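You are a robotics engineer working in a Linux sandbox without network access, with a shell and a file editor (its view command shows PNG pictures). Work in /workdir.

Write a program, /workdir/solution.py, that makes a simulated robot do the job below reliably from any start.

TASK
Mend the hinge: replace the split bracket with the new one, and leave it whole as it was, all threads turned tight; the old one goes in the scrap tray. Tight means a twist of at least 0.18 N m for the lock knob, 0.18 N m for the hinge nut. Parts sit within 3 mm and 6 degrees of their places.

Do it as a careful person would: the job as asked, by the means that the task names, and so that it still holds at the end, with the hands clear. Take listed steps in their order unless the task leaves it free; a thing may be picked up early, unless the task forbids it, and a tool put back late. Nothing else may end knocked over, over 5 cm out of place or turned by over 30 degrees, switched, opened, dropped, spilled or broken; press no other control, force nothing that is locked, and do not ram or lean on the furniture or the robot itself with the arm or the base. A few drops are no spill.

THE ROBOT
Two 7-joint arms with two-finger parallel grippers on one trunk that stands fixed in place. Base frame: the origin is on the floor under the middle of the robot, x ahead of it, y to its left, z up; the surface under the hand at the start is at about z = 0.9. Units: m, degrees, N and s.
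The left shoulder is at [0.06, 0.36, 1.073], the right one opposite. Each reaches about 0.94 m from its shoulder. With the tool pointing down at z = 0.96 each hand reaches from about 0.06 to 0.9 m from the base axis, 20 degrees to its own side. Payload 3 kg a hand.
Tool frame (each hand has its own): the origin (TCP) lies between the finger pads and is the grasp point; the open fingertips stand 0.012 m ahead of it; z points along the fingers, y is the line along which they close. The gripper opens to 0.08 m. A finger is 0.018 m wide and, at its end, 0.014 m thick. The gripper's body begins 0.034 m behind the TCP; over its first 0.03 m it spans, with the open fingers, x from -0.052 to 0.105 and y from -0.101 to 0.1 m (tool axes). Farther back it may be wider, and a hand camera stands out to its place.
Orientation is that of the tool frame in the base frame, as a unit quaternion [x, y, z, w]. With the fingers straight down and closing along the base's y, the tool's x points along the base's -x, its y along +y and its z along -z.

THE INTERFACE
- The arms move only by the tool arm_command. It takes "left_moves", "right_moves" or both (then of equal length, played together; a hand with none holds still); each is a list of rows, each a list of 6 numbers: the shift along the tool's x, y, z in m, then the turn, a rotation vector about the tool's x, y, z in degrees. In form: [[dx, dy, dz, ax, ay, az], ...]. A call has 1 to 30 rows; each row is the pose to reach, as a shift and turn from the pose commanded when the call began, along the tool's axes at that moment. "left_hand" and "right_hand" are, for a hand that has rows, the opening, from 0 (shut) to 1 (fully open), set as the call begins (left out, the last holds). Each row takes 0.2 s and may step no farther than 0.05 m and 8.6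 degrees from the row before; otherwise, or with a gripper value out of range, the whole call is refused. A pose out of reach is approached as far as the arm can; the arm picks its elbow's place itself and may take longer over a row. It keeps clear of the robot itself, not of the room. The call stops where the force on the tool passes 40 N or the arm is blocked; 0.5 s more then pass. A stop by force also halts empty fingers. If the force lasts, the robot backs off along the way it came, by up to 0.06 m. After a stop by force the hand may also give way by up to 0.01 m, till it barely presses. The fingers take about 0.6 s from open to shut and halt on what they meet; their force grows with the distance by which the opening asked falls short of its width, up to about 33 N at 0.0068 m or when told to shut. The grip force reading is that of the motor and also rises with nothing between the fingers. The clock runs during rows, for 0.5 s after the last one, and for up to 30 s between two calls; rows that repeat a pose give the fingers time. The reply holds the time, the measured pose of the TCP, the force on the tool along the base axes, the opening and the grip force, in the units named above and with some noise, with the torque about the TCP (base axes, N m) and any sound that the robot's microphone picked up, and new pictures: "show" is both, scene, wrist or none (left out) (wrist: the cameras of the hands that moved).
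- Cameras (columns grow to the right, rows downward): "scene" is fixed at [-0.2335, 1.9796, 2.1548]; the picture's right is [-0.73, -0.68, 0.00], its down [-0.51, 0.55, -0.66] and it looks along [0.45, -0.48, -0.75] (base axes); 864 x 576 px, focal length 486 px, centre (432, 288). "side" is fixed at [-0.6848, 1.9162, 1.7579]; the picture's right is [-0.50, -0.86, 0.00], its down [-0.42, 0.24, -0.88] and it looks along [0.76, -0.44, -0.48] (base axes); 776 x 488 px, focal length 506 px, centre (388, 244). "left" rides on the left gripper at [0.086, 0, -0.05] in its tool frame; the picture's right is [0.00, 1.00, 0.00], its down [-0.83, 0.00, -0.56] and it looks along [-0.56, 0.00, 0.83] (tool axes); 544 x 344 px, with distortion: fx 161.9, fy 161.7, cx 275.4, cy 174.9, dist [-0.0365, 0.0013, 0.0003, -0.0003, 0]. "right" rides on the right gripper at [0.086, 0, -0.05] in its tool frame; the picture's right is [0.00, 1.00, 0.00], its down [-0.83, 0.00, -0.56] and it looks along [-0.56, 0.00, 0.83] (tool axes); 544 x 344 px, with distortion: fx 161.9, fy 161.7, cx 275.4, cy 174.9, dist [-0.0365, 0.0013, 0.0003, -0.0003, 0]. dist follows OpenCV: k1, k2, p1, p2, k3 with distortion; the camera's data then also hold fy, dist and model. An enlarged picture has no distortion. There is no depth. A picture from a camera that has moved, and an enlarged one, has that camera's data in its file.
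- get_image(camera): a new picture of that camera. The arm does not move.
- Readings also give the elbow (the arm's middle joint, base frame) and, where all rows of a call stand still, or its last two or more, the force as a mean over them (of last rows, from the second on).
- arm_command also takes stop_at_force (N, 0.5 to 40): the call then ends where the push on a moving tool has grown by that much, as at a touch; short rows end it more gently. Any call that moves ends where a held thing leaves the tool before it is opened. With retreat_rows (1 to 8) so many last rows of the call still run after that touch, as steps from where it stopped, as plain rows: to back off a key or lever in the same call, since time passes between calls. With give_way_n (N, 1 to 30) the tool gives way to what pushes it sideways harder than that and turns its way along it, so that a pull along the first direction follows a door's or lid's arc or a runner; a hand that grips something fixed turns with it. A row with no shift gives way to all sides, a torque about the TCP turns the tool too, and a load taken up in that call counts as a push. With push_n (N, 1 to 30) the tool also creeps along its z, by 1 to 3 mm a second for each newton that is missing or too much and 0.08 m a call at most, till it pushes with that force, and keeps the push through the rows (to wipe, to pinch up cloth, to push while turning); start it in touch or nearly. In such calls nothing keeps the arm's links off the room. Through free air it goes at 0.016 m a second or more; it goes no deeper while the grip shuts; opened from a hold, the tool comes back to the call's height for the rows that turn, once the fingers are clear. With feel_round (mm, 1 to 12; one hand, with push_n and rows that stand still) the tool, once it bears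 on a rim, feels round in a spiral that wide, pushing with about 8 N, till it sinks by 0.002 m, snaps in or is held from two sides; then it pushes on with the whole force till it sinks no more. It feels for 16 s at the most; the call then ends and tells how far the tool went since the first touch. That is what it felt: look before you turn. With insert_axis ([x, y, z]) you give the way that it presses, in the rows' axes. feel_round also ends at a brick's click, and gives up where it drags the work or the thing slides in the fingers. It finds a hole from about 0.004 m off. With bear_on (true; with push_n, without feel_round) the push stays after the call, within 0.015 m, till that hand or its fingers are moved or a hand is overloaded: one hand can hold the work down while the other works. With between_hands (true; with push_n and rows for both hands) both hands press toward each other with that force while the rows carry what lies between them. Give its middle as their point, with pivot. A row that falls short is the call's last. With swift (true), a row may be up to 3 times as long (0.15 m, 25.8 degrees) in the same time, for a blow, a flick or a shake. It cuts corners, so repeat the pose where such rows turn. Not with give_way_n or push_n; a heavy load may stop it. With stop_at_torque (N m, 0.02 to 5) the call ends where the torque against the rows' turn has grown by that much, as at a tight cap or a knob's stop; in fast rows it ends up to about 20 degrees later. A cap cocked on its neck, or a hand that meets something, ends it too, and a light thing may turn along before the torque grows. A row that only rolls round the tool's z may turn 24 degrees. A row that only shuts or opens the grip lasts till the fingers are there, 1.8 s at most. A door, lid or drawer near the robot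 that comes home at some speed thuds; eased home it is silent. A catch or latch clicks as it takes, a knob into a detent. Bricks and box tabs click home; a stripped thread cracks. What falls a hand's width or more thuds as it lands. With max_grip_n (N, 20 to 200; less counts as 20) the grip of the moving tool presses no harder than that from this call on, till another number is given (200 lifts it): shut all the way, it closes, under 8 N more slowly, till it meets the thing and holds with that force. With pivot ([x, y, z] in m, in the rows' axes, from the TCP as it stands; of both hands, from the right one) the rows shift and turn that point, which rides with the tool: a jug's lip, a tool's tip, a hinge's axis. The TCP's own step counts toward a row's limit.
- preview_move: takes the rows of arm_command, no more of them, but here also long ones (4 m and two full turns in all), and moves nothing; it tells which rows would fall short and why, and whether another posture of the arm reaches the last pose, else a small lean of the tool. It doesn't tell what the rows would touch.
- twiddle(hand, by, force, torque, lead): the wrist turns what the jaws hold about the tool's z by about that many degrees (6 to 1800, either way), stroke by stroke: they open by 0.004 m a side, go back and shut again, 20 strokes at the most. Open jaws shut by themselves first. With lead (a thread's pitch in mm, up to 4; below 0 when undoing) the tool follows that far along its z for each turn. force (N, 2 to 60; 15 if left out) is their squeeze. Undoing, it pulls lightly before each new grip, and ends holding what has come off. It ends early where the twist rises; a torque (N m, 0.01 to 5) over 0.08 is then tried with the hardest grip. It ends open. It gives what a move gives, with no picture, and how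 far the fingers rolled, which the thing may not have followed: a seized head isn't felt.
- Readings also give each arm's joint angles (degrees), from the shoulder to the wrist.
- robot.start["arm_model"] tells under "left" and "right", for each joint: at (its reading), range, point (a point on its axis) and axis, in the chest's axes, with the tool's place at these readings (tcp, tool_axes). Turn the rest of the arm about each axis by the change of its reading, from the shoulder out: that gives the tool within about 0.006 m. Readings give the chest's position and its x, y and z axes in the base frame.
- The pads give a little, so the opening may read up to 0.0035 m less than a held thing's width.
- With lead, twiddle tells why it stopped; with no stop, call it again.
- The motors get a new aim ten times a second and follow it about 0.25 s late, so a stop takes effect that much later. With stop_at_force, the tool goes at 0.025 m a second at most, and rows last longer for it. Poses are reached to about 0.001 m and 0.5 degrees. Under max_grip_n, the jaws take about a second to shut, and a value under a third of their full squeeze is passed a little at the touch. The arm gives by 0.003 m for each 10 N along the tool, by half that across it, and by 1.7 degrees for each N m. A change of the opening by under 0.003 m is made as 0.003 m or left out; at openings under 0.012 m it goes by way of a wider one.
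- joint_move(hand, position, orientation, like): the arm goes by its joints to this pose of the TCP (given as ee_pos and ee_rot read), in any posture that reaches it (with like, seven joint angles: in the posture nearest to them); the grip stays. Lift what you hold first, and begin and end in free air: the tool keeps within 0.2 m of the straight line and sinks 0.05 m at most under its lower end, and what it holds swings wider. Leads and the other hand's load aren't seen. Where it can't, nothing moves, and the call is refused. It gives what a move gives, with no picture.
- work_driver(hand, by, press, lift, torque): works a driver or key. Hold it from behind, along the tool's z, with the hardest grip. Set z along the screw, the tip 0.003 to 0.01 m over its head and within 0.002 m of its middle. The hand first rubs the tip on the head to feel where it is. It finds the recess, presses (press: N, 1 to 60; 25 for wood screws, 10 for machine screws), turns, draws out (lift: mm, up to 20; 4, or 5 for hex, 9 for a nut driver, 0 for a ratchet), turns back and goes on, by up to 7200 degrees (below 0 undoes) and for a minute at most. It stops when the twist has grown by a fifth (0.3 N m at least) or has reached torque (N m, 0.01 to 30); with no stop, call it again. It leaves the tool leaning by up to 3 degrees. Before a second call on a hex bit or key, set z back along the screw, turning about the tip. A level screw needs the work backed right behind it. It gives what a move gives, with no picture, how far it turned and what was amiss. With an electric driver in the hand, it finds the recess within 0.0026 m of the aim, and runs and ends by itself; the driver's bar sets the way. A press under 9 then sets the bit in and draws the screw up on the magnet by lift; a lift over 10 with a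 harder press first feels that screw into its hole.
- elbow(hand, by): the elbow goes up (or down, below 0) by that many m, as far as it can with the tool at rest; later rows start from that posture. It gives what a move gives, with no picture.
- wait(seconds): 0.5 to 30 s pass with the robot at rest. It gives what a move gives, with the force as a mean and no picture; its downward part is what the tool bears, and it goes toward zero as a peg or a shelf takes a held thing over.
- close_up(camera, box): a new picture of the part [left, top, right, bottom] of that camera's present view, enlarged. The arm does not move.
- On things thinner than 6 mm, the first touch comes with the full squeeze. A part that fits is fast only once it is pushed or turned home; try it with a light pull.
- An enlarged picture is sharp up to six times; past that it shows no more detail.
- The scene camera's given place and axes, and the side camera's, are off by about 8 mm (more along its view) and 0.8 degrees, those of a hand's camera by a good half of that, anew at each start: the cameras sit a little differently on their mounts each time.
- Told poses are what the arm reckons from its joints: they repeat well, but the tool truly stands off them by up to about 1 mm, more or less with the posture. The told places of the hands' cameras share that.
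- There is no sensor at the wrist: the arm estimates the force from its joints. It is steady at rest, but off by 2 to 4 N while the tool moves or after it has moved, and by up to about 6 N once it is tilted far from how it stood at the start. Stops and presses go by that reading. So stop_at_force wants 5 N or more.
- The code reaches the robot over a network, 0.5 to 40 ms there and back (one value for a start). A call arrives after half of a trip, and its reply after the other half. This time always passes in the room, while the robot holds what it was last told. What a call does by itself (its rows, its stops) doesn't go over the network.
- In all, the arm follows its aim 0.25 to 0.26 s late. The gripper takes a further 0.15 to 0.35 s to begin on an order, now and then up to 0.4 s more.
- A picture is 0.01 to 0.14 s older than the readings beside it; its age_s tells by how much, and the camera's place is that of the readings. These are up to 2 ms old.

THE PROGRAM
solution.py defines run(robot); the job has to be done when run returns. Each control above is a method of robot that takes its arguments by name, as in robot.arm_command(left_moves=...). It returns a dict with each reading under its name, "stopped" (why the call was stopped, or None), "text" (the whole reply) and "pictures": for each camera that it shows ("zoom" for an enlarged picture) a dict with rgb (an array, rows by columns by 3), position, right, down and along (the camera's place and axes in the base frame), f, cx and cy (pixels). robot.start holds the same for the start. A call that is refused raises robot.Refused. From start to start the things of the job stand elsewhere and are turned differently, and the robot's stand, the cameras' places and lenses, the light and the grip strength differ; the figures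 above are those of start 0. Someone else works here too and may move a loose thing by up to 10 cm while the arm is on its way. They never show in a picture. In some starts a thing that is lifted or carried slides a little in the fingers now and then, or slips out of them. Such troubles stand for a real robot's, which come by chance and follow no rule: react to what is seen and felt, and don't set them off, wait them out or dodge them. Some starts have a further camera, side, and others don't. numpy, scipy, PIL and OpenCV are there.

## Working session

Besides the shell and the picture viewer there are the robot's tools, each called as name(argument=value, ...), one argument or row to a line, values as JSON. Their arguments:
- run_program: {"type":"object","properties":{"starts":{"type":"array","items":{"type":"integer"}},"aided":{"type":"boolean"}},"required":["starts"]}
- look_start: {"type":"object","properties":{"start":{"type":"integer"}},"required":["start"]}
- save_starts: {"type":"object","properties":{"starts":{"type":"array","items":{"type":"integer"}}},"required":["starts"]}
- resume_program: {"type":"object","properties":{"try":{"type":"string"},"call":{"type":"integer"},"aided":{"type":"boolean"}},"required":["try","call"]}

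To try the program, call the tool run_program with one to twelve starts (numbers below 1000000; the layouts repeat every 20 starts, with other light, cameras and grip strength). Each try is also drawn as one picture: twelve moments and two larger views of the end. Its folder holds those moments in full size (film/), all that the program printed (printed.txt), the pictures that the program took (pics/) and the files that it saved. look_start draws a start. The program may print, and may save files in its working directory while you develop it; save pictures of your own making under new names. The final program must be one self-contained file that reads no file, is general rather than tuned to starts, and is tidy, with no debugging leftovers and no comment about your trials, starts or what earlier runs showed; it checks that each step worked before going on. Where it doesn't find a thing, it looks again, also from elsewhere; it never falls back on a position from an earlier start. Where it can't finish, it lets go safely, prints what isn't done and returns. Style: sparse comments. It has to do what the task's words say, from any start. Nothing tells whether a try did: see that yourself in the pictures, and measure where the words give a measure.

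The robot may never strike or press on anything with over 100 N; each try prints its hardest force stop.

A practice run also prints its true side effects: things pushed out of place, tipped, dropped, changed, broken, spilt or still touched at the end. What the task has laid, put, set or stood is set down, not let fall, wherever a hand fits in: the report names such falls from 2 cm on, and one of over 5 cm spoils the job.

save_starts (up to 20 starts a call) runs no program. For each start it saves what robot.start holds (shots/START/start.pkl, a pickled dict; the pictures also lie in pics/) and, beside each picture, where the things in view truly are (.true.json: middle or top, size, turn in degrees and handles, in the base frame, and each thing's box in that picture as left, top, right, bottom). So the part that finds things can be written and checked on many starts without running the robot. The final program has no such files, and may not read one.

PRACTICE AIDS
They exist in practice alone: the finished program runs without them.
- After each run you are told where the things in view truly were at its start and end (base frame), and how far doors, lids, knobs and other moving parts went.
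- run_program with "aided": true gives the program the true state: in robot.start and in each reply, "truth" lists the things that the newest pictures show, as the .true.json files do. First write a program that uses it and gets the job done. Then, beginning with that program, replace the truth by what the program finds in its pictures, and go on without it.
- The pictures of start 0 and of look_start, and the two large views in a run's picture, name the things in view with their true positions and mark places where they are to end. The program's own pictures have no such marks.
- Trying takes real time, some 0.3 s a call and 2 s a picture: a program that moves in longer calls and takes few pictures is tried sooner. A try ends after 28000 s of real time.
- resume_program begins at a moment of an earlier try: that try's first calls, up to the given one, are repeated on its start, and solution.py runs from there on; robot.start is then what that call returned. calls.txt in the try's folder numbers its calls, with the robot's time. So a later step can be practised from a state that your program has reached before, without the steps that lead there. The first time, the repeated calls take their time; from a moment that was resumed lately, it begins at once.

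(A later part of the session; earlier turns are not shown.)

```bash
cd /workdir && cat src/a_vision.py
```

```text
"""Mends the hinge: strips it to its studs, scraps the split bracket and builds it up again on the new one.

A pose is [x, y, z, yaw, pitch, roll] in m and degrees, of a part's underside or of a tool that points down.
The hinge's frame stands on the bench under the knob's stud, with x toward the two nuts.
"""
from dataclasses import dataclass
from functools import reduce
from itertools import chain, islice, permutations, product

import cv2
import numpy as np
from scipy.optimize import least_squares
from scipy.spatial.transform import Rotation

BENCH = 0.9
TRAVEL = BENCH + 0.16
STUDS = 0, 0.058, 0.116
STUD_TOP = 0.086
NUT_SEAT = 0.078
THREAD = 0.006
STROKE = 252
TIGHT = 0.26
MATCH = 0.5
DOWN = np.diag([-1.0, 1.0, -1.0])
CAMERA_PLACE = np.array([0.086, 0, -0.05])
CAMERA_AXES = np.array([[0, 1, 0], [-0.8269, 0, -0.5623], [-0.5623, 0, 0.8269]]).T


class Mishap(Exception):
    """A step went wrong and can be tried again."""


class Unfinished(Exception):
    """The job can't go on."""


# Poses

def at(x=0.0, y=0.0, z=0.0, yaw=0.0, pitch=0.0, roll=0.0):
    return np.array([x, y, z, yaw, pitch, roll], float)


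def axes(pose):
    return Rotation.from_euler('ZYX', pose[3:], degrees=True).as_matrix()


def posed(position, matrix):
    return np.r_[position, Rotation.from_matrix(matrix).as_euler('ZYX', degrees=True)]


def placed(pose, points):
    return pose[:3] + points @ axes(pose).T


def then(*poses):
    return reduce(lambda a, b: posed(placed(a, b[:3]), axes(a) @ axes(b)), poses)


def inverse(pose):
    return posed(-pose[:3] @ axes(pose), axes(pose).T)


def level(pose, z=None):
    return at(pose[0], pose[1], pose[2] if z is None else z, pose[3])


def apart(a, b):
    return np.linalg.norm(a[:2] - b[:2])


def bearing(a, b):
    return np.degrees(np.arctan2(b[1] - a[1], b[0] - a[0]))


def wrap(angle):
    return (angle + 180) % 360 - 180


# Shapes, drawn in mm

def circle(r, x=0.0, first=0, last=360):
    t = np.radians(np.linspace(first, last, 73))
    return np.c_[x + r * np.cos(t), r * np.sin(t)]


def hull(*lines):
    points = cv2.convexHull(np.vstack(lines).astype('f4'))[:, 0]
    return np.vstack([points, points[:1]])


def slab(x0, x1, half, r):
    return hull(*[circle(r) + [x, y] for x in (x0 + r, x1 - r) for y in (r - half, half - r)])


def star(r, depth):
    t = np.linspace(0, 2 * np.pi, 121)
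    return (r - depth * np.cos(5 * t))[:, None] * np.c_[np.cos(t), np.sin(t)]


def edge(line, z, bevel=0.0, weight=1.0, side=1):
    """Rows of point, tangent, weight, side and bevel along the top (side 1) or foot of an anticlockwise wall."""
    line = np.array(line, float)
    run = np.r_[0, np.cumsum(np.linalg.norm(np.diff(line, axis=0), axis=1))]
    count = int(run[-1])
    steps = (np.arange(count) + 0.5) * run[-1] / count
    before, points, after = (np.c_[np.interp(steps + d, run, line[:, 0]), np.interp(steps + d, run, line[:, 1])]
                             for d in (-0.4, 0, 0.4))
    tangents = (after - before) / np.linalg.norm(after - before, axis=1, keepdims=True)
    return np.c_[points / 1000, np.full(count, z / 1000), tangents,
                 np.tile([0, weight, side, bevel / 1000], (count, 1))]


def walls(line, foot, top, bevel):
    return [edge(line, top, bevel), edge(line, foot, bevel, side=-1)]


def holes(z, bevel, *places):
    return [edge(circle(r, x)[::-1], z, bevel, weight=3) for x, r in places]


@dataclass(eq=False)
class Shape:
    edges: list
    repeat: float  # the turn after which it looks the same, 0 if round
    grips: dict = None  # places along x to grip it, best first, and its width there
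    rise: float = 0.0  # of the TCP over its underside
    push: float = 15.0
    lead: float = 0.0
    tint: callable = None

    def __post_init__(self):
        self.edges = np.vstack(self.edges)
        low, high = self.edges[:, :3].min(0), self.edges[:, :3].max(0)
        self.length, self.width = (high - low)[:2]
        self.height = high[2]
        self.middle = at((low[0] + high[0]) / 2)

    def corners(self, pose, margin=0.0):
        x, y = self.length / 2 + margin, self.width / 2 + margin
        return placed(then(pose, self.middle), np.array(list(product((-x, x), (-y, y), (0, self.height)))))


BRACKET_LINE = np.vstack([circle(23.8, 0, 46, 314), [[18, -18.7], [177.2, -14], [177.2, 14], [18, 18.7]]])
BRACKET_GRIPS = {0.07: 0.0347, 0.09: 0.0335, 0.05: 0.036, 0.11: 0.0323}
HEAD_LINE = np.vstack([[[-41, -11.2]], circle(22.5, 0, -108, 108), [[-41, 11.2]]])

NUT = Shape([*walls(circle(12.8), 6, 16, 0), *holes(16, 0, (0, 3.3))], 0, {0: 0.0247}, 0.018, push=7, lead=0.001,
            tint=lambda r, g, b: (g > 1.35 * b) & (g > 0.55 * r) & (r > g))
KNOB = Shape(walls(star(19.8, 2.3), 9.6, 23, 2), 72, {0: 0.0408}, 0.023, push=7, lead=0.00125,
             tint=lambda r, g, b: (g > 1.5 * b) & (g > 0.68 * r))
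CHEEK = Shape([*walls(hull(circle(23), circle(15, 116)), 0, 8, 0.4), *holes(8, 0.4, (0, 4.2), (58, 3.2), (116, 3.2))],
              360, {0.048: 0.039, 0.075: 0.0355, 0.03: 0.0415}, 0.013,
              tint=lambda r, g, b: (r > 1.45 * g) & (g < 1.35 * b + 5))
SPACER = Shape([*walls(slab(-43, 43, 13, 5), 0, 22, 1), *holes(22, 1, (-29, 3.5), (29, 3.5))],
               180, {0: 0.0248, 0.018: 0.0248, -0.018: 0.0248}, 0.018, tint=lambda r, g, b: b > 1.35 * r)
HANDLE = Shape([*walls(HEAD_LINE, 3, 17, 0.6), *holes(17, 0.6, (0, 4.5)), edge(slab(-170, -40, 11, 3), 20, 3),
                edge([[-40, 11], [-170, 11], [-170, -11], [-40, -11]], 0, 3, side=-1)],
               360, {-0.068: 0.0218, -0.09: 0.0218, -0.053: 0.0218}, 0.014, push=8)
RING = Shape([*walls(circle(21.8), 0, 8, 0.5), *holes(8, 0.5, (0, 4.5))], 0, {0: 0.0427}, 0.013, push=8)
SPLIT_BRACKET = Shape([*walls(BRACKET_LINE, 0, 28, 0.7), *holes(28, 0.7, (0, 4.5), (58, 3.5), (116, 3.5))],
                      360, BRACKET_GRIPS, 0.0335)
BRACKET = Shape([*walls(BRACKET_LINE, 0, 28, 0.7), *holes(28, 0.7, (0, 4.5), (58, 3.7), (116, 3.7)),
                 *[edge([[x, -14], [x, 14]], 28, weight=2) for x in (136.8, 160)]], 360, BRACKET_GRIPS, 0.0335)
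TRAY = Shape([edge(slab(-123.5, 123.5, 48.5, 8), 30)], 180)


# Seeing

def sample(image, pixels):
    pixels = pixels.astype('f4')
    return cv2.remap(image, pixels[..., 0], pixels[..., 1], cv2.INTER_LINEAR)


def edge_field(image, sigma):
    """Edge strength from 0 to 1, as a vector at twice the gradient's angle."""
    smooth = cv2.GaussianBlur(image, (0, 0), sigma)
    gx, gy = cv2.Sobel(smooth, -1, 1, 0) / 8, cv2.Sobel(smooth, -1, 0, 1) / 8
    xx, yy, xy = (gx * gx).sum(2), (gy * gy).sum(2), (gx * gy).sum(2)
    grain = (1 + 0.012 * smooth.mean(2)) * 1.3 / sigma
    return np.dstack([xx - yy, 2 * xy]) / (cv2.GaussianBlur(xx + yy, (0, 0), 2 * sigma) + grain ** 2)[..., None]


class View:
    """A hand camera's picture, with the tool's pose and the error of the camera's mount."""

    def __init__(self, picture, tool, mount):
        self.picture, self.tool = picture, tool
        self.rgb = picture['rgb'].astype('f4')
        self.field = edge_field(self.rgb, 1.2)
        self.remount(mount)

    def remount(self, mount):
        hand = axes(self.tool) @ DOWN
        self.eye = self.tool[:3] + hand @ (CAMERA_PLACE + CAMERA_AXES @ mount[:3])
        self.axes = hand @ CAMERA_AXES @ Rotation.from_rotvec(mount[3:]).as_matrix()

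    def project(self, points):
        lens, ray = self.picture, (points - self.eye) @ self.axes
        depth = np.maximum(ray[..., 2], 1e-3)
        x, y = ray[..., 0] / depth, ray[..., 1] / depth
        if 'dist' in lens:
            k1, k2, p1, p2, _ = lens['dist']
            r = np.minimum(x * x + y * y, 9)
            gain = 1 + k1 * r + k2 * r * r
            x, y = x * gain + 2 * p1 * x * y + p2 * (r + 2 * x * x), y * gain + p1 * (r + 2 * y * y) + 2 * p2 * x * y
        return np.stack([lens['f'] * x + lens['cx'], lens.get('fy', lens['f']) * y + lens['cy']], -1)

    def shows(self, pixels):
        return (pixels > 1).all(-1) & (pixels < np.subtract(self.rgb.shape[1::-1], 2)).all(-1)

    def plane_field(self, points, res, tint):
        """The edge field on a plane's grid of points, weakened away from the tint."""
        pixels = self.project(points)
        scale = res * self.picture['f'] / np.linalg.norm(points.mean((0, 1)) - self.eye)
        image = sample(cv2.GaussianBlur(self.rgb, (0, 0), 0.4 * scale) if scale > 1.3 else self.rgb, pixels)
        weight = cv2.erode(self.shows(pixels).astype('f4'), np.ones((5, 5)))
        if tint:
            tinted = tint(*np.moveaxis(cv2.blur(image, (3, 3)), 2, 0))
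            weight *= 0.4 + 0.6 * cv2.dilate(tinted.astype('f4'), np.ones((7, 7)))
        return cv2.GaussianBlur(edge_field(image, 1.0) * weight[..., None], (0, 0), 0.8)

    def contours(self, shape, pose):
        """Where on their bevels the shape's edges show from here, and how much each counts."""
        points, (weight, side, bevel) = shape.edges[:, :3], shape.edges[:, 6:].T
        sight = (self.eye - pose[:3]) @ axes(pose) - points
        sight /= np.linalg.norm(sight, axis=1, keepdims=True)
        outward = np.cross(shape.edges[:, 3:6], [0, 0, 1])
        facing = (sight * outward).sum(1)
        crease = (side > 0) & (facing > 0.1)
        inset = np.where(crease, 0.5, side * facing + sight[:, 2] < 0)
        points = points - outward * (bevel * inset)[:, None] - np.outer(side * bevel * (1 - inset), [0, 0, 1])
        return points, weight * np.where(side < 0, facing > 0.1, np.where(crease & (bevel > 0), 0.25, 1))

    def probe(self, shape, pose, offsets):
        """The picture's edge strength at these pixel offsets across each of the shape's contour points."""
        points, weight = self.contours(shape, pose)
        pixels = self.project(placed(pose, points))
        along = self.project(placed(pose, points + 1e-4 * shape.edges[:, 3:6])) - pixels
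        normal = np.c_[along[:, 1], -along[:, 0]] / np.maximum(np.linalg.norm(along, axis=1, keepdims=True), 1e-9)
        field = sample(self.field, pixels[:, None] + offsets[:, None] * normal[:, None])
        nx, ny = normal[:, :1], normal[:, 1:]
        strength = field[..., 0] * (nx * nx - ny * ny) + field[..., 1] * 2 * nx * ny
        return points, pixels, normal, np.maximum(strength, 0), weight * self.shows(pixels)

    def match(self, shape, pose):
        """How well the lengthwise and the crosswise edges show."""
        *_, strength, weight = self.probe(shape, pose, np.arange(-1, 1.1, 0.5))
        share = shape.edges[:, 3:5] ** 2
        hits = np.minimum(strength.max(1), 1) * weight
        return hits @ share / np.maximum(weight @ share, 0.3 * shape.edges[:, 6] @ share)

    def tinted(self, shape, pose):
        """How much of the top face has the shape's colour."""
        if not shape.tint:
            return 1.0
        rim = shape.edges[(shape.edges[:, 6:8] == 1).all(1)]
        pixels = self.project(placed(pose, rim[:, :3] - 0.003 * np.cross(rim[:, 3:6], [0, 0, 1])))
        colours = sample(cv2.blur(self.rgb, (3, 3)), pixels[None])[0]
        return shape.tint(*colours.T).sum() / max(self.shows(pixels).sum(), 1)


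def search(views, shape, poses, reach, turn, res, keep=1):
    """Scored matches of the top face in the plane of each pose, within reach and turn of it; best first."""
    top = shape.edges[shape.edges[:, 7] > 0]
    middle = shape.middle + at(z=np.median(top[:, 2]))
    step = np.degrees(5 * res / shape.length)
    count = round(min(turn, shape.repeat / 2) / step)
    turns = np.arange(-count, count + 1) * step
    cells = [np.rint(placed(at(yaw=a), top[:, :3] - middle[:3])[:, :2] / res).astype(int) for a in turns]
    half, span = np.abs(cells).max((0, 1)) + 2, int(reach / res)
    templates = np.zeros((len(turns), 2 * half[1] + 1, 2 * half[0] + 1, 2), 'f4')
    for template, a, cell in zip(templates, turns, cells):
        tx, ty, _ = placed(at(yaw=a), top[:, 3:6]).T
        np.add.at(template, tuple((cell + half).T[::-1]),
                  np.c_[ty * ty - tx * tx, -2 * tx * ty] * top[:, 6:7] / top[:, 6].sum())
    x, y = np.meshgrid(*[np.arange(-n - span, n + span + 1) * res for n in half])
    found = []
    for pose in poses:
        plane = then(pose, middle)
        points = placed(plane, np.dstack([x, y, 0 * x]))
        field = np.mean([view.plane_field(points, res, shape.tint) for view in views], 0)
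        best, best_turn = np.full((2, 2 * span + 1, 2 * span + 1), -9, 'f4')
        for a, template in zip(turns, templates):
            scores = cv2.matchTemplate(field, template, cv2.TM_CCORR)
            best_turn[scores > best] = a
            best = np.maximum(best, scores)
        for _ in range(keep):
            i, j = divmod(int(best.argmax()), len(best))
            found.append((best[i, j], then(plane, at((j - span) * res, (i - span) * res, 0, best_turn[i, j]), -middle)))
            cv2.circle(best, (j, i), max(4, span // 8), -9, -1)
    return sorted(found, key=lambda item: -item[0])


def refine(views, shape, pose, slack):
    """Draws the shape onto the pictures' edges; slack is how far it may be off, in mm and degrees of its own axes."""
    slack = np.array(slack) * [1, 1, 1, shape.repeat > 0, 1, 1]
    steps = np.diag([0.001, 0.001, 0.001, 1, 1, 1])[slack > 0]
    prior = np.diag(1.0 / slack[slack > 0] ** 2)
    start, shift = then(pose, shape.middle), np.zeros(len(steps))
    for width in (3, 2.5, 2, 1.5, 1.2, 1, 1, 1):
        offsets = np.arange(-2.5 * width, 2.5 * width + 0.01, 0.5)
        nearby = [then(start, shift @ steps + 0.1 * step, -shape.middle) for step in steps]
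        stiffness, pull = prior.copy(), -prior @ shift
        for view in views:
            points, pixels, normal, strength, weight = view.probe(shape, pose, offsets)
            votes = strength ** 2 * np.exp(-0.5 * (offsets / width) ** 2)
            mass = votes.sum(1)
            weight = 0.2 * weight * mass / (mass + 2)
            slopes = np.array([((view.project(placed(p, points)) - pixels) * normal).sum(1) * 10 for p in nearby])
            stiffness += slopes * weight @ slopes.T
            pull += slopes @ (weight * 1.4 * (votes @ offsets) / (mass + 1e-6))
        shift += np.linalg.solve(stiffness, pull)
        pose = then(start, shift @ steps, -shape.middle)
    return np.mean([view.match(shape, pose) for view in views], 0).min(), pose


def fit_flat(view, shape, pose, reach, turn=4):
    """The shape's score and pose, where its height and lean are known."""
    found = search([view], shape, [pose], reach, turn, 0.0005, keep=2)
    return max((refine([view], shape, p, (3, 3, 0, 3, 0, 0)) for _, p in found), key=lambda item: item[0])


def fit_free(views, shape, poses, reach, turn, res, roll=0):
    """Scored poses near the given ones, best first; a lean is believed only where it clearly fits better."""
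    fits = []
    for _, pose in search(views, shape, poses, reach, turn, res)[:4]:
        upright = refine(views, shape, pose, (3, 3, 3, 3, 0, 0))
        leaning = refine(views, shape, pose, (3, 3, 3, 3, 5, roll))
        fits.append(leaning if leaning[0] > upright[0] + 0.04 else upright)
    return sorted(fits, key=lambda item: -item[0])


def sweep(view, shape, z, reach, keep=6):
    """Scored guesses at a shape that lies level at height z anywhere under the hand."""
    pose = at(*view.tool[:2], z) - shape.middle
    return search([view], shape, [pose], reach, 180, 0.001 if shape.length < 0.1 else 0.0016, keep)


def solve_mount(views, tops):
    """The camera mount's error, the hinge's pose and the misfit, from where each view puts the two nuts' tops."""
    pixels = [view.project(points) for view, points in zip(views, tops)]
    near, far = np.mean(tops, 0)
    height = near[2]

    def misses(x):
        points = placed(at(*x[6:]), np.array([[0, 0, 0], [STUDS[2] - STUDS[1], 0, 0]]))
        rows = []
        for view, seen in zip(views, pixels):
            view.remount(x[:6])
            depth = (points - view.eye) @ view.axes[:, 2:]
            rows.append((view.project(points) - seen) * depth / view.picture['f'] / 0.0003)
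        return np.r_[np.ravel(rows), x[:3] / 0.005, x[3:6] / 0.008, (x[8] - height) / 0.001]

    guess = np.r_[np.zeros(6), near, bearing(near, far)]
    x = least_squares(misses, guess, loss='soft_l1', x_scale=[0.001] * 9 + [0.05]).x
    return x[:6], then(at(*x[6:]), at(-STUDS[1], 0, BENCH - height)), np.abs(misses(x)[:-7]).max() * 0.0003
```

```bash
cd /workdir && cat src/b_arm.py
```

```text
# Keeping clear: a box is [x, y, z, yaw, half length, half width], with z its top or, if it hangs, its underside

STAND = [at(0.03, 0, 0.01, 0, 0.175, 0.036), at(0.079, 0, 0.02, 0, 0.106, 0.027), at(-0.121, 0, 0.065, 0, 0.009, 0.022),
         at(0.1945, 0, 0.046, 0, 0.0085, 0.03), at(0.228, 0, 0.044, 0, 0.025, 0.014),
         *[at(x, 0, STUD_TOP, 0, 0.004, 0.004) for x in STUDS]]
TRAY_WALLS = [box for side in (-1, 1) for box in (at(0, 0.047 * side, 0.03, 0, 0.124, 0.002),
                                                  at(0.122 * side, 0, 0.03, 0, 0.002, 0.049))]


def hand_boxes(opening):
    fingers = [at(0, side * (opening / 2 + half), z, 0, 0.01, half)
               for side in (-1, 1) for z, half in ((-0.012, 0.007), (0.01, 0.016))]
    return fingers + [at(0.009, 0, 0.034, 0, 0.043, 0.101), at(-0.07, 0, 0.034, 0, 0.035, 0.03)]


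def part_box(shape, pose, side):
    return at(*then(pose, shape.middle)[:2], side(shape.corners(pose)[:, 2]), pose[3], shape.length / 2, shape.width / 2)


def boxes_at(pose, boxes):
    boxes = np.array(boxes)
    return list(np.c_[placed(level(pose), boxes[:, :3]), boxes[:, 3] + pose[3], boxes[:, 4:]])


def room(hanging, standing):
    """The least gap between hanging boxes and the standing ones that reach up to them."""
    a, b = np.array(hanging).T[:, :, None], np.array(standing).T[:, None]
    cos, sin = np.abs(np.cos(np.radians(a[3] - b[3]))), np.abs(np.sin(np.radians(a[3] - b[3])))
    gaps = []
    for one, other in ((a, b), (b, a)):
        offset = (b[0] - a[0] + 1j * (b[1] - a[1])) * np.exp(-1j * np.radians(one[3]))
        gaps += [np.abs(offset.real) - one[4] - other[4] * cos - other[5] * sin,
                 np.abs(offset.imag) - one[5] - other[4] * sin - other[5] * cos]
    return np.where(a[2] < b[2], np.max(gaps, 0), 1).min()


# Moving

@dataclass(eq=False)
class Part:
    name: str
    shape: Shape
    seat: np.ndarray = None  # on the hinge
    spot: np.ndarray = None  # where to lay it aside, in the hinge's frame with y toward the robot
    pose: np.ndarray = None
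    lost: bool = False
    opening: float = 0.05


class Arm:
    def __init__(self, robot, name, side):
        self.robot, self.name, self.side = robot, name, side
        self.shoulder = np.array([0.06, 0.36 * side])
        self.mount, self.hinge = np.zeros(6), None
        self.load = self.hold = None
        self.read(robot.start)
        self.aim = self.pose.copy()
        self.first_view = View(robot.start['pictures'][name], self.pose, self.mount)

    def read(self, reply):
        hand = Rotation.from_quat(reply[self.name + '_ee_rot']).as_matrix()
        self.pose = self.unwound(posed(reply[self.name + '_ee_pos'], hand @ DOWN))
        self.width = reply[self.name + '_grip_width']
        self.moment = reply[self.name + '_moment'][2]

    def easy_yaw(self, pose):
        """The yaw there with the wrist in the middle of its range."""
        return bearing(self.shoulder, pose) - 45 * self.side

    def unwound(self, pose):
        return pose + at(yaw=wrap(pose[3] - self.easy_yaw(pose)) + self.easy_yaw(pose) - pose[3])

    def spare_reach(self, pose):
        return 0.088 + np.sqrt(0.715 ** 2 - (pose[2] - 0.863) ** 2) - apart(pose, self.shoulder)

    def in_reach(self, pose):
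        inward = (self.shoulder - pose[:2]) / apart(pose, self.shoulder)
        return pose + at(*inward * max(0.02 - self.spare_reach(pose), 0))

    def send(self, rows, end, opening=None, **options):
        """Plays rows that lead to the pose end; False where a touch or twist that was asked for stopped them."""
        if opening is not None:
            options[self.name + '_hand'] = min(opening / 0.08, 1.0)
        try:
            reply = self.robot.arm_command(**{self.name + '_moves': np.array(rows, float).tolist()}, **options)
        except self.robot.Refused as refusal:
            raise Mishap(f'refused: {refusal}')
        self.read(reply)
        stopped, short = reply['stopped'] or '', 'out of reach' in reply['text']
        if "row's line" in stopped:
            way = end - self.aim
            self.aim = self.aim + way * np.clip((self.pose - self.aim)[:3] @ way[:3] / (way[:3] @ way[:3] + 1e-12), 0, 1)
        else:
            self.aim = self.pose.copy() if stopped or short else end.copy()
        if self.load and ('left the tool' in stopped or self.width < min(self.load.shape.grips.values()) - 0.012):
            self.load.pose, self.load.lost = self.load_pose(), True
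            self.load = None
            raise Mishap('slipped out of the fingers')
        if short or (stopped and 'asked' not in stopped):
            raise Mishap(stopped or 'out of reach')
        return not stopped

    def row(self, pose):
        hand = axes(self.aim) @ DOWN
        turn = Rotation.from_matrix(hand.T @ axes(pose) @ DOWN).as_rotvec(degrees=True)
        return np.r_[(pose - self.aim)[:3] @ hand, turn]

    def follow(self, path, **options):
        while path:
            count = sum(abs(pose[3] - self.aim[3]) < 165 for pose in path[:30])
            if not self.send([self.row(pose) for pose in path[:count]], path[count - 1], **options):
                return False
            path = path[count:]
        return True

    def go(self, pose, settle=0, step=0.045, **options):
        way = self.unwound(pose) - self.aim
        swift = not self.load and abs(way[3]) > 30
        steps = np.linalg.norm(way[:3]) / (0.02 if self.load else step), np.linalg.norm(way[3:]) / (18 if swift else 8)
        count = max(int(np.ceil(max(steps))), 1)
        path = [self.aim + way * min(i / count, 1) for i in range(1, count + settle + 1)]
        return self.follow(path, **options, **({'swift': True} if swift else {}))

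    def go_exactly(self, pose, **options):
        self.go(pose, settle=2, **options)
        for _ in range(2):
            miss = self.unwound(pose) - self.pose
            if np.linalg.norm(miss[:3]) < 0.0004 and np.linalg.norm(miss[3:]) < 0.25:
                break
            self.aim = self.pose.copy()
            self.go(pose, settle=1)

    def go_to_height(self, z, **options):
        return self.go(self.aim + at(z=z - self.aim[2]), **options)

    def travel(self, pose):
        if self.aim[2] < TRAVEL - 0.002:
            self.go_to_height(TRAVEL)
        self.go(self.in_reach(pose), settle=2)

    def rest(self):
        pose = at(0.36, 0.52 * self.side, BENCH + 0.3)
        if apart(self.aim, pose) > 0.02:
            self.travel(pose + at(yaw=self.easy_yaw(pose) + 30 * self.side))

    def grip(self, opening):
        self.send([np.zeros(6)], self.aim, opening)

    def stroke(self, position, by, opening, **options):
        """Sets the fingers, then turns the wrist anticlockwise from above while it creeps to the position."""
        end = at(*position, self.aim[3] + by)
        last = np.r_[self.row(end)[:3], 0, 0, -by]
        count = max(int(np.ceil(abs(by) / 24)), 1)
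        return self.send([last * i / count for i in range(count + 1)], np.r_[end[:4], self.aim[4:]], opening, **options)

    def pulls_free(self):
        start = self.pose[2]
        self.go_to_height(start + 0.0025)
        return self.pose[2] - start > 0.0013

    def twist(self, opening):
        """Turns on against a seated thread, lets go and gives the twist that it bore."""
        moments = []
        for _ in range(4):
            self.send([[0, 0, 0, 0, 0, 3]] * 3, self.aim - at(yaw=3))
            moments.append(self.moment)
        self.grip(opening)
        for _ in range(2):
            self.send([np.zeros(6)] * 2, self.aim)
            moments.append(self.moment)
        return np.median(moments[1:4]) - np.mean(moments[4:])

    def see(self, points=None):
        """A picture of the whole view, or enlarged round the points."""
        if points is None:
            reply = self.robot.get_image(camera=self.name)
            return View(reply['pictures'][self.name], self.pose, self.mount)
        whole = View(self.first_view.picture, self.pose, self.mount)
        pixels, size = whole.project(points), np.array(whole.rgb.shape[1::-1])
        low = np.clip(pixels.min(0) - 8, 0, size - 44)
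        high = np.clip(pixels.max(0) + 8, low + 44, size)
        reply = self.robot.close_up(camera=self.name, box=[int(n) for n in (*low, *high)])
        return View(reply['pictures']['zoom'], self.pose, self.mount)

    def load_pose(self):
        return then(self.pose, self.hold)

    def tool_for(self, goal):
        return self.unwound(then(goal, inverse(self.hold)))

    def check_hold(self):
        """Measures how the load sits in the fingers; False where it can't be made out."""
        shape, pose = self.load.shape, self.load_pose()
        view = self.see(shape.corners(pose, 0.01))
        pivot = at(*inverse(self.hold)[:3])
        for leans in ((0,), (-14, -7, 7, 14)):
            poses = [then(pose, pivot, at(z=z, pitch=lean), -pivot)
                     for lean in leans for z in np.arange(-0.006, 0.005, 0.002)]
            score, found = fit_free([view], shape, poses, 0.01, 3, 0.0005)[0]
            hold = then(inverse(self.pose), found)
            if score > MATCH + 0.05 and abs(hold[4]) < 18:
                self.hold = hold
                return True
        return False
```

```bash
cd /workdir && cat src/c_job.py
```

```text
# The job

NUDGES = [at(), at(), at(0.0015), at(-0.0015), at(y=0.0015), at(y=-0.0015), at(yaw=0.8), at(yaw=-0.8)]
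SHIFTS = sorted(((np.hypot(x, y) / 0.05 + extra, at(x, y), yaw)
                 for x in np.arange(-0.4, 0.41, 0.02) for y in np.arange(-0.26, 0.1, 0.02)
                 for yaw, extra in ((0, 0), (90, 1), (270, 1), (180, 1.5))), key=lambda item: item[0])
TOO_HARD = 8


class Job:
    def __init__(self, robot):
        self.arms = Arm(robot, 'right', -1), Arm(robot, 'left', 1)
        self.nuts = [Part(name, NUT, at(x, 0, NUT_SEAT), at(x + 0.003, 0.085, yaw=-90))
                     for name, x in zip(('inner hinge nut', 'outer hinge nut'), STUDS[1:])]
        self.knob = Part('lock knob', KNOB, at(z=NUT_SEAT), at(-0.005, 0.085, yaw=-90))
        self.cheek = Part('hinge cheek', CHEEK, at(z=0.07), at(0, 0.147))
        self.handle = Part('handle arm', HANDLE, at(z=0.053), at(-0.06, 0.148))
        self.spacer = Part('spacer block', SPACER, at(0.087, 0, 0.048), at(0.2, 0.11, yaw=-90))
        self.ring = Part('friction ring', RING, at(z=0.048), at(-0.085, 0.085, yaw=-90))
        self.old = Part('split bracket', SPLIT_BRACKET, at(z=0.02), at(0, -0.09))
        self.new = Part('new bracket', BRACKET, at(z=0.02), at(0.25, 0.11))
        self.tray = Part('scrap tray', TRAY)
        self.stack = [self.ring, self.spacer, self.handle, self.cheek, self.knob, *self.nuts]
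        self.parts = [self.old, self.new, *self.stack]
        self.blocked, self.barred = [], []
        self.steps = [('find the hinge', self.find_hinge, ()),
                      *[(f'find the {part.name}', self.find, (part,)) for part in (self.new, self.tray)],
                      *[(f'take off the {part.name}', self.move, (part, self.spots, self.lay_aside))
                        for part in (*self.nuts[::-1], self.knob, self.cheek, self.spacer, self.handle, self.ring)],
                      ('scrap the split bracket', self.scrap, (self.old,)),
                      *[(f'fit the {part.name}', self.move, (part, self.seats, self.fit))
                        for part in (self.new, *self.stack)]]

    def run(self):
        try:
            while self.steps:
                _, step, arguments = self.steps[0]
                self.persist(step, *arguments)
                self.steps.pop(0)
        except Unfinished as reason:
            print(f'Stopped: {reason}. Not done: ' + ', '.join(name for name, *_ in self.steps) + '.')
        else:
            print('The hinge is mended and the split bracket lies in the scrap tray.')
        self.clear_hands()

    def persist(self, step, *arguments):
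        trouble = None
        for _ in range(9):
            try:
                self.free_hand()
                return step(*arguments)
            except Mishap as mishap:
                trouble = mishap
        raise Unfinished(trouble)

    def free_hand(self):
        arm = self.arm
        if arm.load:
            self.lay_aside(arm.load)
        elif arm.aim[2] < TRAVEL - 0.002 and arm.width < 0.02:
            arm.grip(0.05)

    def clear_hands(self):
        for arm in sorted(self.arms, key=lambda arm: arm is not self.arm):
            try:
                self.persist(arm.rest)
            except Unfinished as reason:
                print(f"The {arm.name} hand isn't clear: {reason}.")

    def use(self, arm):
        for other in self.arms:
            if other is not arm:
                other.rest()
        self.arm = arm
        return arm

    def use_for(self, pose):
        return self.use(max(self.arms, key=lambda arm: min(arm.spare_reach(pose), 0.06) + 0.01 * (arm is self.arm)))

    # Finding things

    def views(self, centre):
        """The pictures from ever farther round the centre."""
        places = [at(x, y) for x in (0.4, 0.55, 0.7) for y in np.arange(-0.6, 0.61, 0.2)]
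        for place in [centre] + sorted((p for p in places if apart(p, centre) > 0.08), key=lambda p: apart(p, centre)):
            pose = at(*place[:2], BENCH + 0.24)
            arm = self.use_for(pose)
            arm.travel(pose + at(yaw=bearing(arm.shoulder, pose)))
            yield arm.see()

    def find_hinge(self):
        for view in chain([arm.first_view for arm in self.arms], self.views(at(0.55))):
            nuts = [pose for score, pose in sweep(view, NUT, BENCH + NUT_SEAT, 0.4) if score > 0.6]
            for near, far in permutations(nuts, 2):
                if abs(apart(near, far) - STUDS[1]) > 0.006:
                    continue
                hinge = at(*(2 * near - far)[:2], BENCH, bearing(near, far))
                score, knob = search([view], KNOB, [then(hinge, self.knob.seat)], 0.01, 36, 0.001)[0]
                if score > 0.5 and all(self.calibrate(arm, hinge) for arm in self.arms):
                    for part in (self.old, *self.stack):
                        part.pose = then(self.arm.hinge, part.seat)
                    self.knob.pose[3] = knob[3]
                    return
        raise Unfinished("the hinge wasn't found")

    def calibrate(self, arm, hinge):
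        """Sees the two nuts from all round, which tells how the camera sits and where this arm finds the hinge."""
        self.use(arm)
        arm.mount = np.zeros(6)
        nuts = [then(hinge, nut.seat) for nut in self.nuts]
        centre = level(np.mean(nuts, 0)) + at(z=NUT.height)
        across = wrap(2 * hinge[3] + 180) / 2
        views, tops = [], []
        for turn, back, height, pitch in ((0, 0.04, 0.14, 0), (0, 0, 0.18, 0), (0, 0.12, 0.12, -20), (0, 0.12, 0.095, 0),
                                          (90, 0.05, 0.13, 0), (180, 0.12, 0.095, 0), (180, 0.05, 0.13, 0),
                                          (180, 0, 0.16, 0)):
            camera = then(at(*centre[:3], across - turn * arm.side), at(-back, 0, height, 0, pitch))
            arm.travel(then(camera, at(*DOWN @ -CAMERA_PLACE)))
            view = arm.see(np.vstack([NUT.corners(nut, 0.025) for nut in nuts]))
            fits = [fit_flat(view, NUT, nut, 0.02) for nut in nuts]
            if min(score for score, _ in fits) > MATCH + 0.1:
                views.append(view)
                tops.append([pose[:3] + [0, 0, NUT.height] for _, pose in fits])
        if len(views) < 6:
            return False
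        arm.mount, arm.hinge, misfit = solve_mount(views, np.array(tops))
        arm.first_view.remount(arm.mount)
        return misfit < 0.002

    def find(self, part):
        """Looks where the part last was, or in the first pictures, and then ever farther round."""
        bench = self.arm.hinge[2]
        fits, tried = [(0, None)], []
        if part.pose is None:
            views = chain([[arm.first_view for arm in self.arms]], ([view] for view in self.views(self.arm.hinge)))
        else:
            fits.append(self.examine(part, level(part.pose, max(part.pose[2], bench)), 0.035, 24))
            views = ([view] for view in self.views(then(part.pose, part.shape.middle)))
        enough = MATCH + 0.15
        while max(score for score, _ in fits) < enough:
            group = next(views, None)
            if group is None:
                raise Unfinished(f"the {part.name} wasn't found")
            guesses = [guess for view in group for guess in sweep(view, part.shape, bench, 0.25 + 0.15 * (len(group) > 1))]
            guesses = [pose for score, pose in sorted(guesses, key=lambda item: -item[0]) if score > 0.5]
            fresh = (pose for pose in guesses if self.vacant(part, pose) and all(apart(pose, p) > 0.015 for p in tried))
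            for pose in islice(fresh, 3):
                tried.append(pose)
                fits.append(self.examine(part, pose, 0.015, 6))
                if fits[-1][0] > MATCH + 0.15:
                    break
            enough = MATCH + 0.15 * (len(group) > 1)
        pose = max(fits, key=lambda item: item[0])[1]
        if part.shape.repeat == 180 and part.pose is not None and abs(wrap(pose[3] - part.pose[3])) > 90:
            pose = then(pose, at(yaw=180))
        part.pose, part.lost = pose, False

    def examine(self, part, guess, reach, turn):
        """The part's score and pose near the guess, from two sides and at any height down to the bench."""
        shape = part.shape
        middle = then(guess, shape.middle)
        above = level(middle, TRAVEL + shape.length / 4)
        arm = self.use_for(above)
        bench = arm.hinge[2]
        heights = np.arange(bench, middle[2] + 0.022, 0.004)
        points = np.vstack([shape.corners(level(guess, z), reach) for z in heights[[0, -1]]])
        views = []
        for side in (-45, 45):
            arm.travel(at(*above[:3], arm.easy_yaw(above) + side))
            views.append(arm.see(points))
        leans = (0, -8, 8, -16, 16) if shape.length > 0.08 and part is not self.tray else (0,)
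        poses = [then(level(middle, z), at(pitch=lean), -shape.middle) for z in heights for lean in leans]
        for score, pose in fit_free(views, shape, poses, reach, turn if shape.length > 0.08 else 36, 0.001, roll=5):
            if abs(pose[2] - bench) < 0.003 and np.abs(pose[4:]).max() < 3:
                pose = level(pose, bench)
            if self.vacant(part, pose) and max(view.tinted(shape, pose) for view in views) > 0.4:
                return score, pose
        return 0, None

    def vacant(self, part, pose):
        """Whether no other part is known to show its top there."""
        box = part_box(part.shape, pose, max)
        others = [other for other in self.parts if other is not part and other.pose is not None]
        return not any(apart(other.pose, pose) < 0.012 and abs(other.pose[2] + other.shape.height - box[2]) < 0.004
                       for other in others)

    # Planning

    def obstacles(self, part):
        return (boxes_at(self.arm.hinge, STAND) + boxes_at(self.tray.pose, TRAY_WALLS)
                + [part_box(other.shape, other.pose, max) for other in self.parts if other is not part])

    def strain(self, arm, tool, opening, obstacles):
        """How awkward it is for the arm to have its open hand there."""
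        reach, wrist = arm.spare_reach(level(tool, TRAVEL)), abs(wrap(tool[3] - arm.easy_yaw(tool)))
        if reach < -0.01 or wrist > 160:
            return 10 * TOO_HARD
        gap = room(boxes_at(tool, hand_boxes(opening)), obstacles)
        blocked = sum(apart(tool, pose) < 0.012 and abs(wrap(tool[3] - pose[3])) < 20 for pose in self.blocked)
        return (30 * max(0.07 - reach, 0) + wrist / 400 + max(wrist - 135, 0) / 20
                + min(600 * max(0.007 - gap, 0), TOO_HARD - 50 * gap) + 4 * blocked)

    def best_goal(self, arm, part, hold, opening, goals, obstacles):
        best = np.inf, None
        for cost, goal in goals:
            if cost >= best[0]:
                break
            cost += self.strain(arm, then(goal, inverse(hold)), opening, obstacles)
            best = min(best, (cost, goal), key=lambda item: item[0])
        return best

    def choose_goal(self, part, goals):
        arm = self.arm
        cost, goal = self.best_goal(arm, part, arm.hold, part.opening, goals(arm, part), self.obstacles(part))
        if cost > 9 * TOO_HARD:
            raise Mishap(f'no place for the {part.name}')
        return goal

    def choose_grip(self, part, goals):
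        """The arm, the place along the part and the tool's turn against it, and whether that grip suits the goal."""
        shape, obstacles = part.shape, self.obstacles(part)
        step = np.gcd(shape.repeat, 180) if shape.repeat else 15
        options = []
        for arm in self.arms:
            places = list(islice(goals(arm, part), 12))
            for (rank, (along, width)), turn in product(enumerate(shape.grips.items()), range(0, 360, step)):
                tool = level(then(part.pose, at(along, 0, shape.rise, turn)))
                if self.on_stud(part) and abs(wrap(tool[3] - arm.easy_yaw(tool) + STROKE / 2)) > step / 2 + 0.1:
                    continue
                hold = inverse(at(along, 0, shape.rise, turn if step == 180 else 0))
                here = self.strain(arm, tool, width + 0.012, obstacles)
                there = self.best_goal(arm, part, hold, width + 0.012, places, obstacles)[0]
                hole_hidden = along < -0.04 and turn == 0 and goals == self.seats
                cost = here + min(there, TOO_HARD) + 0.5 * rank + 0.6 * (arm is not self.arm) + 2.5 * hole_hidden
                options.append((cost, arm, along, turn, there < TOO_HARD))
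        cost, *grip = min(options, key=lambda item: item[0])
        if cost > 9 * TOO_HARD:
            raise Unfinished(f'the {part.name} lies out of reach')
        return grip

    def on_stud(self, part):
        seat = then(self.arm.hinge, part.seat)
        return part.shape.lead > 0 and apart(part.pose, seat) < 0.005 and abs(part.pose[2] - seat[2]) < 0.012

    def spots(self, arm, part):
        """Free places on the bench beside the stand, with their costs, nearest to the part's own spot first."""
        shape, obstacles = part.shape, self.obstacles(part) + self.barred
        front = np.sign(inverse(arm.hinge)[1])
        for cost, shift, turn in SHIFTS:
            if turn == 180 and shape.repeat == 360:
                continue
            spot = then(part.spot + shift, shape.middle, at(yaw=turn), -shape.middle)
            x, y, _ = shape.corners(spot).T
            if x.min() > -0.26 and x.max() < 0.44 and y.min() > -0.135 and y.max() < 0.175:
                pose = then(arm.hinge, spot * [1, front, 1, front, 1, 1])
                outside_tray = np.abs(then(inverse(self.tray.pose), pose)[:2]) > [TRAY.length / 2, TRAY.width / 2]
                if outside_tray.any() and room([part_box(shape, pose, min)], obstacles) > 0.01:
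                    yield cost, pose

    def tray_places(self, arm, part):
        return [(0, then(self.tray.pose, at(z=0.004, yaw=turn), -part.shape.middle)) for turn in (0, 180)]

    def seats(self, arm, part):
        turns = range(0, 360, 30) if part.shape.repeat < 180 else [0]
        return [(0, then(arm.hinge, part.seat, at(yaw=turn))) for turn in turns]

    # Handling

    def move(self, part, goals, deliver):
        for _ in range(2):
            if part.lost:
                self.find(part)
            arm, along, turn, suits = self.choose_grip(part, goals)
            self.use(arm)
            self.take(part, along, turn)
            if suits or goals == self.spots:
                return deliver(part)
            self.lay_aside(part)
        raise Mishap(f'no good grip on the {part.name}')

    def sight(self, part, reach, turn=4):
        """Sees the part where it is believed to be; None, and the part counts as lost, where it isn't there."""
        view = self.arm.see(part.shape.corners(part.pose, reach + 0.004))
        score, pose = fit_flat(view, part.shape, part.pose, reach, turn)
        part.lost = score < MATCH - 0.05 or apart(pose, part.pose) > reach
        return None if part.lost else pose

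    def take(self, part, along, turn):
        arm, shape = self.arm, part.shape
        width, threaded = shape.grips[along], self.on_stud(part)
        part.opening = width + 0.012
        if shape.repeat < 180:
            extra = 180 * bool(shape.repeat and turn % shape.repeat)
            part.pose, turn = then(part.pose, at(yaw=turn + extra)), extra
        grip = at(along, 0, shape.rise, turn)
        arm.travel(level(then(part.pose, grip), TRAVEL))
        for reach in (0.012, 0.005):
            pose = self.sight(part, reach, 12 if shape is KNOB else 4)
            if pose is None:
                raise Mishap(f"the {part.name} isn't where it was")
            part.pose = pose
            tool = level(then(pose, grip))
            if reach > 0.01:
                over = max(part_box(shape, pose, max)[2] + 0.025, arm.hinge[2] + 0.045)
                arm.go_exactly(level(tool, over), opening=part.opening, step=0.02)
        self.note_seat(part)
        arm.go(tool + at(z=arm.aim[2] - tool[2]))
        for _ in range(2):
            if arm.go(tool, stop_at_force=8) or arm.pose[2] < tool[2] + 0.002:
                break
        else:
            self.blocked.append(tool)
            part.lost = True
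            raise Mishap(f'the fingers met something at the {part.name}')
        if threaded:
            self.unscrew(part)
        else:
            arm.grip(0)
        if abs(arm.width - width) > 0.004:
            arm.grip(part.opening)
            part.lost = True
            raise Mishap(f'the fingers missed the {part.name}')
        arm.load, arm.hold = part, inverse(grip) if threaded else then(inverse(tool), pose)
        self.lift(part)
        if not arm.check_hold():
            raise Mishap(f'the {part.name} hangs askew')

    def note_seat(self, part):
        """Refines where this arm finds the hinge, from a part that sits on its studs."""
        arm = self.arm
        miss = part.pose - then(arm.hinge, part.seat)
        if np.linalg.norm(miss[:3]) < 0.003 and part is not self.handle:
            middle = at(part.seat[0]) + part.shape.middle
            turn = wrap(miss[3]) if part.shape.length > 0.1 else 0
            shift = (then(part.pose, part.shape.middle) - then(arm.hinge, middle)) * [1, 1, 0, 0, 0, 0]
            arm.hinge = then(then(arm.hinge, middle) + 0.35 * (shift + at(yaw=turn)), -middle)

    def unscrew(self, part):
        arm, climb = self.arm, part.shape.lead * STROKE / 360
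        position = arm.aim[:3].copy()
        risen = part.pose[2] - then(arm.hinge, part.seat)[2]
        for _ in range(16):
            position[2] += climb * (risen < THREAD + 0.001)
            risen += climb
            arm.stroke(position, STROKE, 0)
            if arm.width < 0.02 or risen > THREAD - 0.001 and arm.pulls_free():
                return
            arm.stroke(position, -STROKE, part.opening)
        part.lost = True
        raise Mishap(f"the {part.name} doesn't come off")

    def clear_height(self, part):
        return max(box[2] for box in self.obstacles(part)) + 0.008

    def lift(self, part):
        """Draws the load straight up: off the studs, or a little off the bench."""
        arm = self.arm
        pose = arm.load_pose()
        low = part.shape.corners(pose)[:, 2].min()
        rise = self.clear_height(part) - low if low > arm.hinge[2] + 0.015 else 0.035
        top = arm.aim[2] + max(rise, 0.002)
        for force in (15, 15, 20, 25):
            if arm.go_to_height(top, settle=1, stop_at_force=force):
                return
            arm.go(np.r_[arm.pose[:2], arm.pose[2] - 0.001, arm.aim[3:]])
        self.let_go(part)
        part.lost = True
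        raise Mishap(f'the {part.name} is stuck')

    def bring(self, part, goal, height):
        """Carries the load level over everything, to this height over the goal."""
        arm, clear = self.arm, self.clear_height(part)
        here = then(arm.aim, arm.hold)
        if apart(here, goal) > 0.01 or abs(arm.tool_for(goal)[3] - arm.aim[3]) > 5:
            if here[2] < clear - 0.001:
                arm.go(arm.tool_for(level(here, clear)))
            arm.go(arm.tool_for(level(goal, clear)))
        arm.go(arm.tool_for(level(goal, height)), settle=2)

    def line_up(self, part, goal, height):
        self.bring(part, goal, height)
        if not self.arm.check_hold():
            raise Mishap(f'the {part.name} hangs askew')
        self.arm.go_exactly(self.arm.tool_for(level(goal, height)))

    def press(self, goal, force):
        """Lowers the load till it bears, going along where it is led aside; gives its height over the goal."""
        arm = self.arm
        tool = arm.tool_for(goal)
        for _ in range(5):
            before = arm.pose[2]
            arm.go(tool - at(z=0.004), stop_at_force=force)
            if arm.pose[2] < tool[2] + 0.0015 or arm.pose[2] > before - 0.0005:
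                break
            tool[:2] = arm.pose[:2]
            arm.go(np.r_[tool[:2], arm.aim[2:]])
        gap = arm.pose[2] - tool[2]
        if arm.aim[2] < arm.pose[2] - 0.0006:
            arm.go_to_height(arm.pose[2])
        return gap

    def let_go(self, part):
        arm = self.arm
        part.pose, arm.load = arm.load_pose(), None
        arm.grip(part.opening)
        self.back_off(part)

    def back_off(self, part):
        self.arm.go_to_height(max(part_box(part.shape, part.pose, max)[2] + 0.03, self.arm.aim[2] + 0.02), settle=2)

    def lay_aside(self, part):
        arm = self.arm
        for _ in range(5):
            spot = self.choose_goal(part, self.spots)
            self.bring(part, spot, spot[2] + 0.035)
            seen = arm.check_hold()
            arm.go(arm.tool_for(spot + at(z=0.035)))
            if -0.003 < self.press(spot, 7) < (0.006 if seen else 0.03):
                self.let_go(part)
                return self.confirm(part, spot)
            self.barred.append(part_box(part.shape, spot, max))
        raise Mishap(f'no room for the {part.name}')

    def confirm(self, part, goal, reach=0.008, turn=4):
        """Finds out where a part that was let go at the goal has come to rest."""
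        part.pose = goal
        pose = self.sight(part, reach, turn)
        if pose is None:
            self.persist(self.find, part)
        else:
            part.pose = pose

    def scrap(self, part):
        self.find(self.tray)
        self.move(part, self.tray_places, self.lay_in_tray)
        self.find(self.tray)
        corners = placed(inverse(self.tray.pose), part.shape.corners(part.pose))
        if (np.abs(corners) > [TRAY.length / 2, TRAY.width / 2, 0.04]).any():
            raise Mishap(f"the {part.name} isn't in the tray")

    def lay_in_tray(self, part):
        goal = self.choose_goal(part, self.tray_places)
        self.line_up(part, goal, goal[2] + 0.035)
        if self.press(goal, 7) > 0.006:
            raise Mishap(f"the {part.name} doesn't reach the tray's floor")
        self.let_go(part)
        self.confirm(part, goal)

    def fit(self, part):
        arm, shape = self.arm, part.shape
        seat = self.choose_goal(part, self.seats)
        if shape.lead:
            self.tighten(part, self.start_thread(part, seat))
        else:
            for nudge in NUDGES:
                self.line_up(part, then(seat, nudge), arm.hinge[2] + STUD_TOP + 0.005)
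                if self.press(then(seat, nudge), shape.push) < 0.007:
                    break
                self.lift(part)
            else:
                raise Mishap(f"the {part.name} doesn't go onto its studs")
            self.let_go(part)
        self.confirm(part, seat, 0.0025, 36 if shape.lead else 4)
        miss = then(inverse(then(self.arm.hinge, part.seat)), part.pose)
        if np.linalg.norm(miss[:3]) > 0.003 or np.abs(miss[3 + (shape.repeat < 180):]).max() > 3:
            raise Mishap(f"the {part.name} isn't seated")
        self.note_seat(part)

    def start_thread(self, part, seat):
        """Turns the fastener onto its stud till it holds against a pull; gives where it went on."""
        arm, lead = self.arm, part.shape.lead
        for nudge in NUDGES[:6]:
            goal = at(*then(seat, nudge)[:2], seat[2] + THREAD, arm.easy_yaw(seat) + STROKE / 2 + arm.hold[3])
            self.line_up(part, goal, arm.hinge[2] + STUD_TOP + 0.005)
            gap = self.press(goal, part.shape.push)
            if gap < 0.003:
                start = level(then(arm.aim, arm.hold), goal[2] + gap - 0.001)
                turns = np.linspace(0, STROKE, 33)[1:]
                arm.follow([arm.tool_for(start - at(z=lead * turn / 360, yaw=turn)) for turn in turns])
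                if not arm.pulls_free():
                    part.pose, arm.load = level(start, goal[2]), None
                    return start
            self.lift(part)
        raise Mishap(f"the {part.name} doesn't take the thread")

    def tighten(self, part, start):
        arm, shape = self.arm, part.shape
        home = at(*start[:2], arm.hinge[2] + part.seat[2] + shape.rise)[:3]
        left = THREAD - shape.lead * STROKE / 360
        part.lost = True
        for _ in range(18):
            back = 36 * round((arm.easy_yaw(home) + STROKE / 2 - arm.aim[3]) / 36)
            arm.stroke(home + [0, 0, max(left, 0)], back, part.opening)
            yaw, end = arm.aim[3], max(left - shape.lead * STROKE / 360, 0)
            free = arm.stroke(home + [0, 0, end], -STROKE, 0, stop_at_torque=0.35)
            left -= shape.lead * (yaw - arm.aim[3]) / 360
            if arm.width < 0.02:
                break
            if (not free or left < -0.0005) and arm.twist(part.opening) > TIGHT:
                return self.back_off(part)
        arm.grip(part.opening)
        raise Mishap(f"the {part.name} doesn't come tight")


def run(robot):
    Job(robot).run()
```

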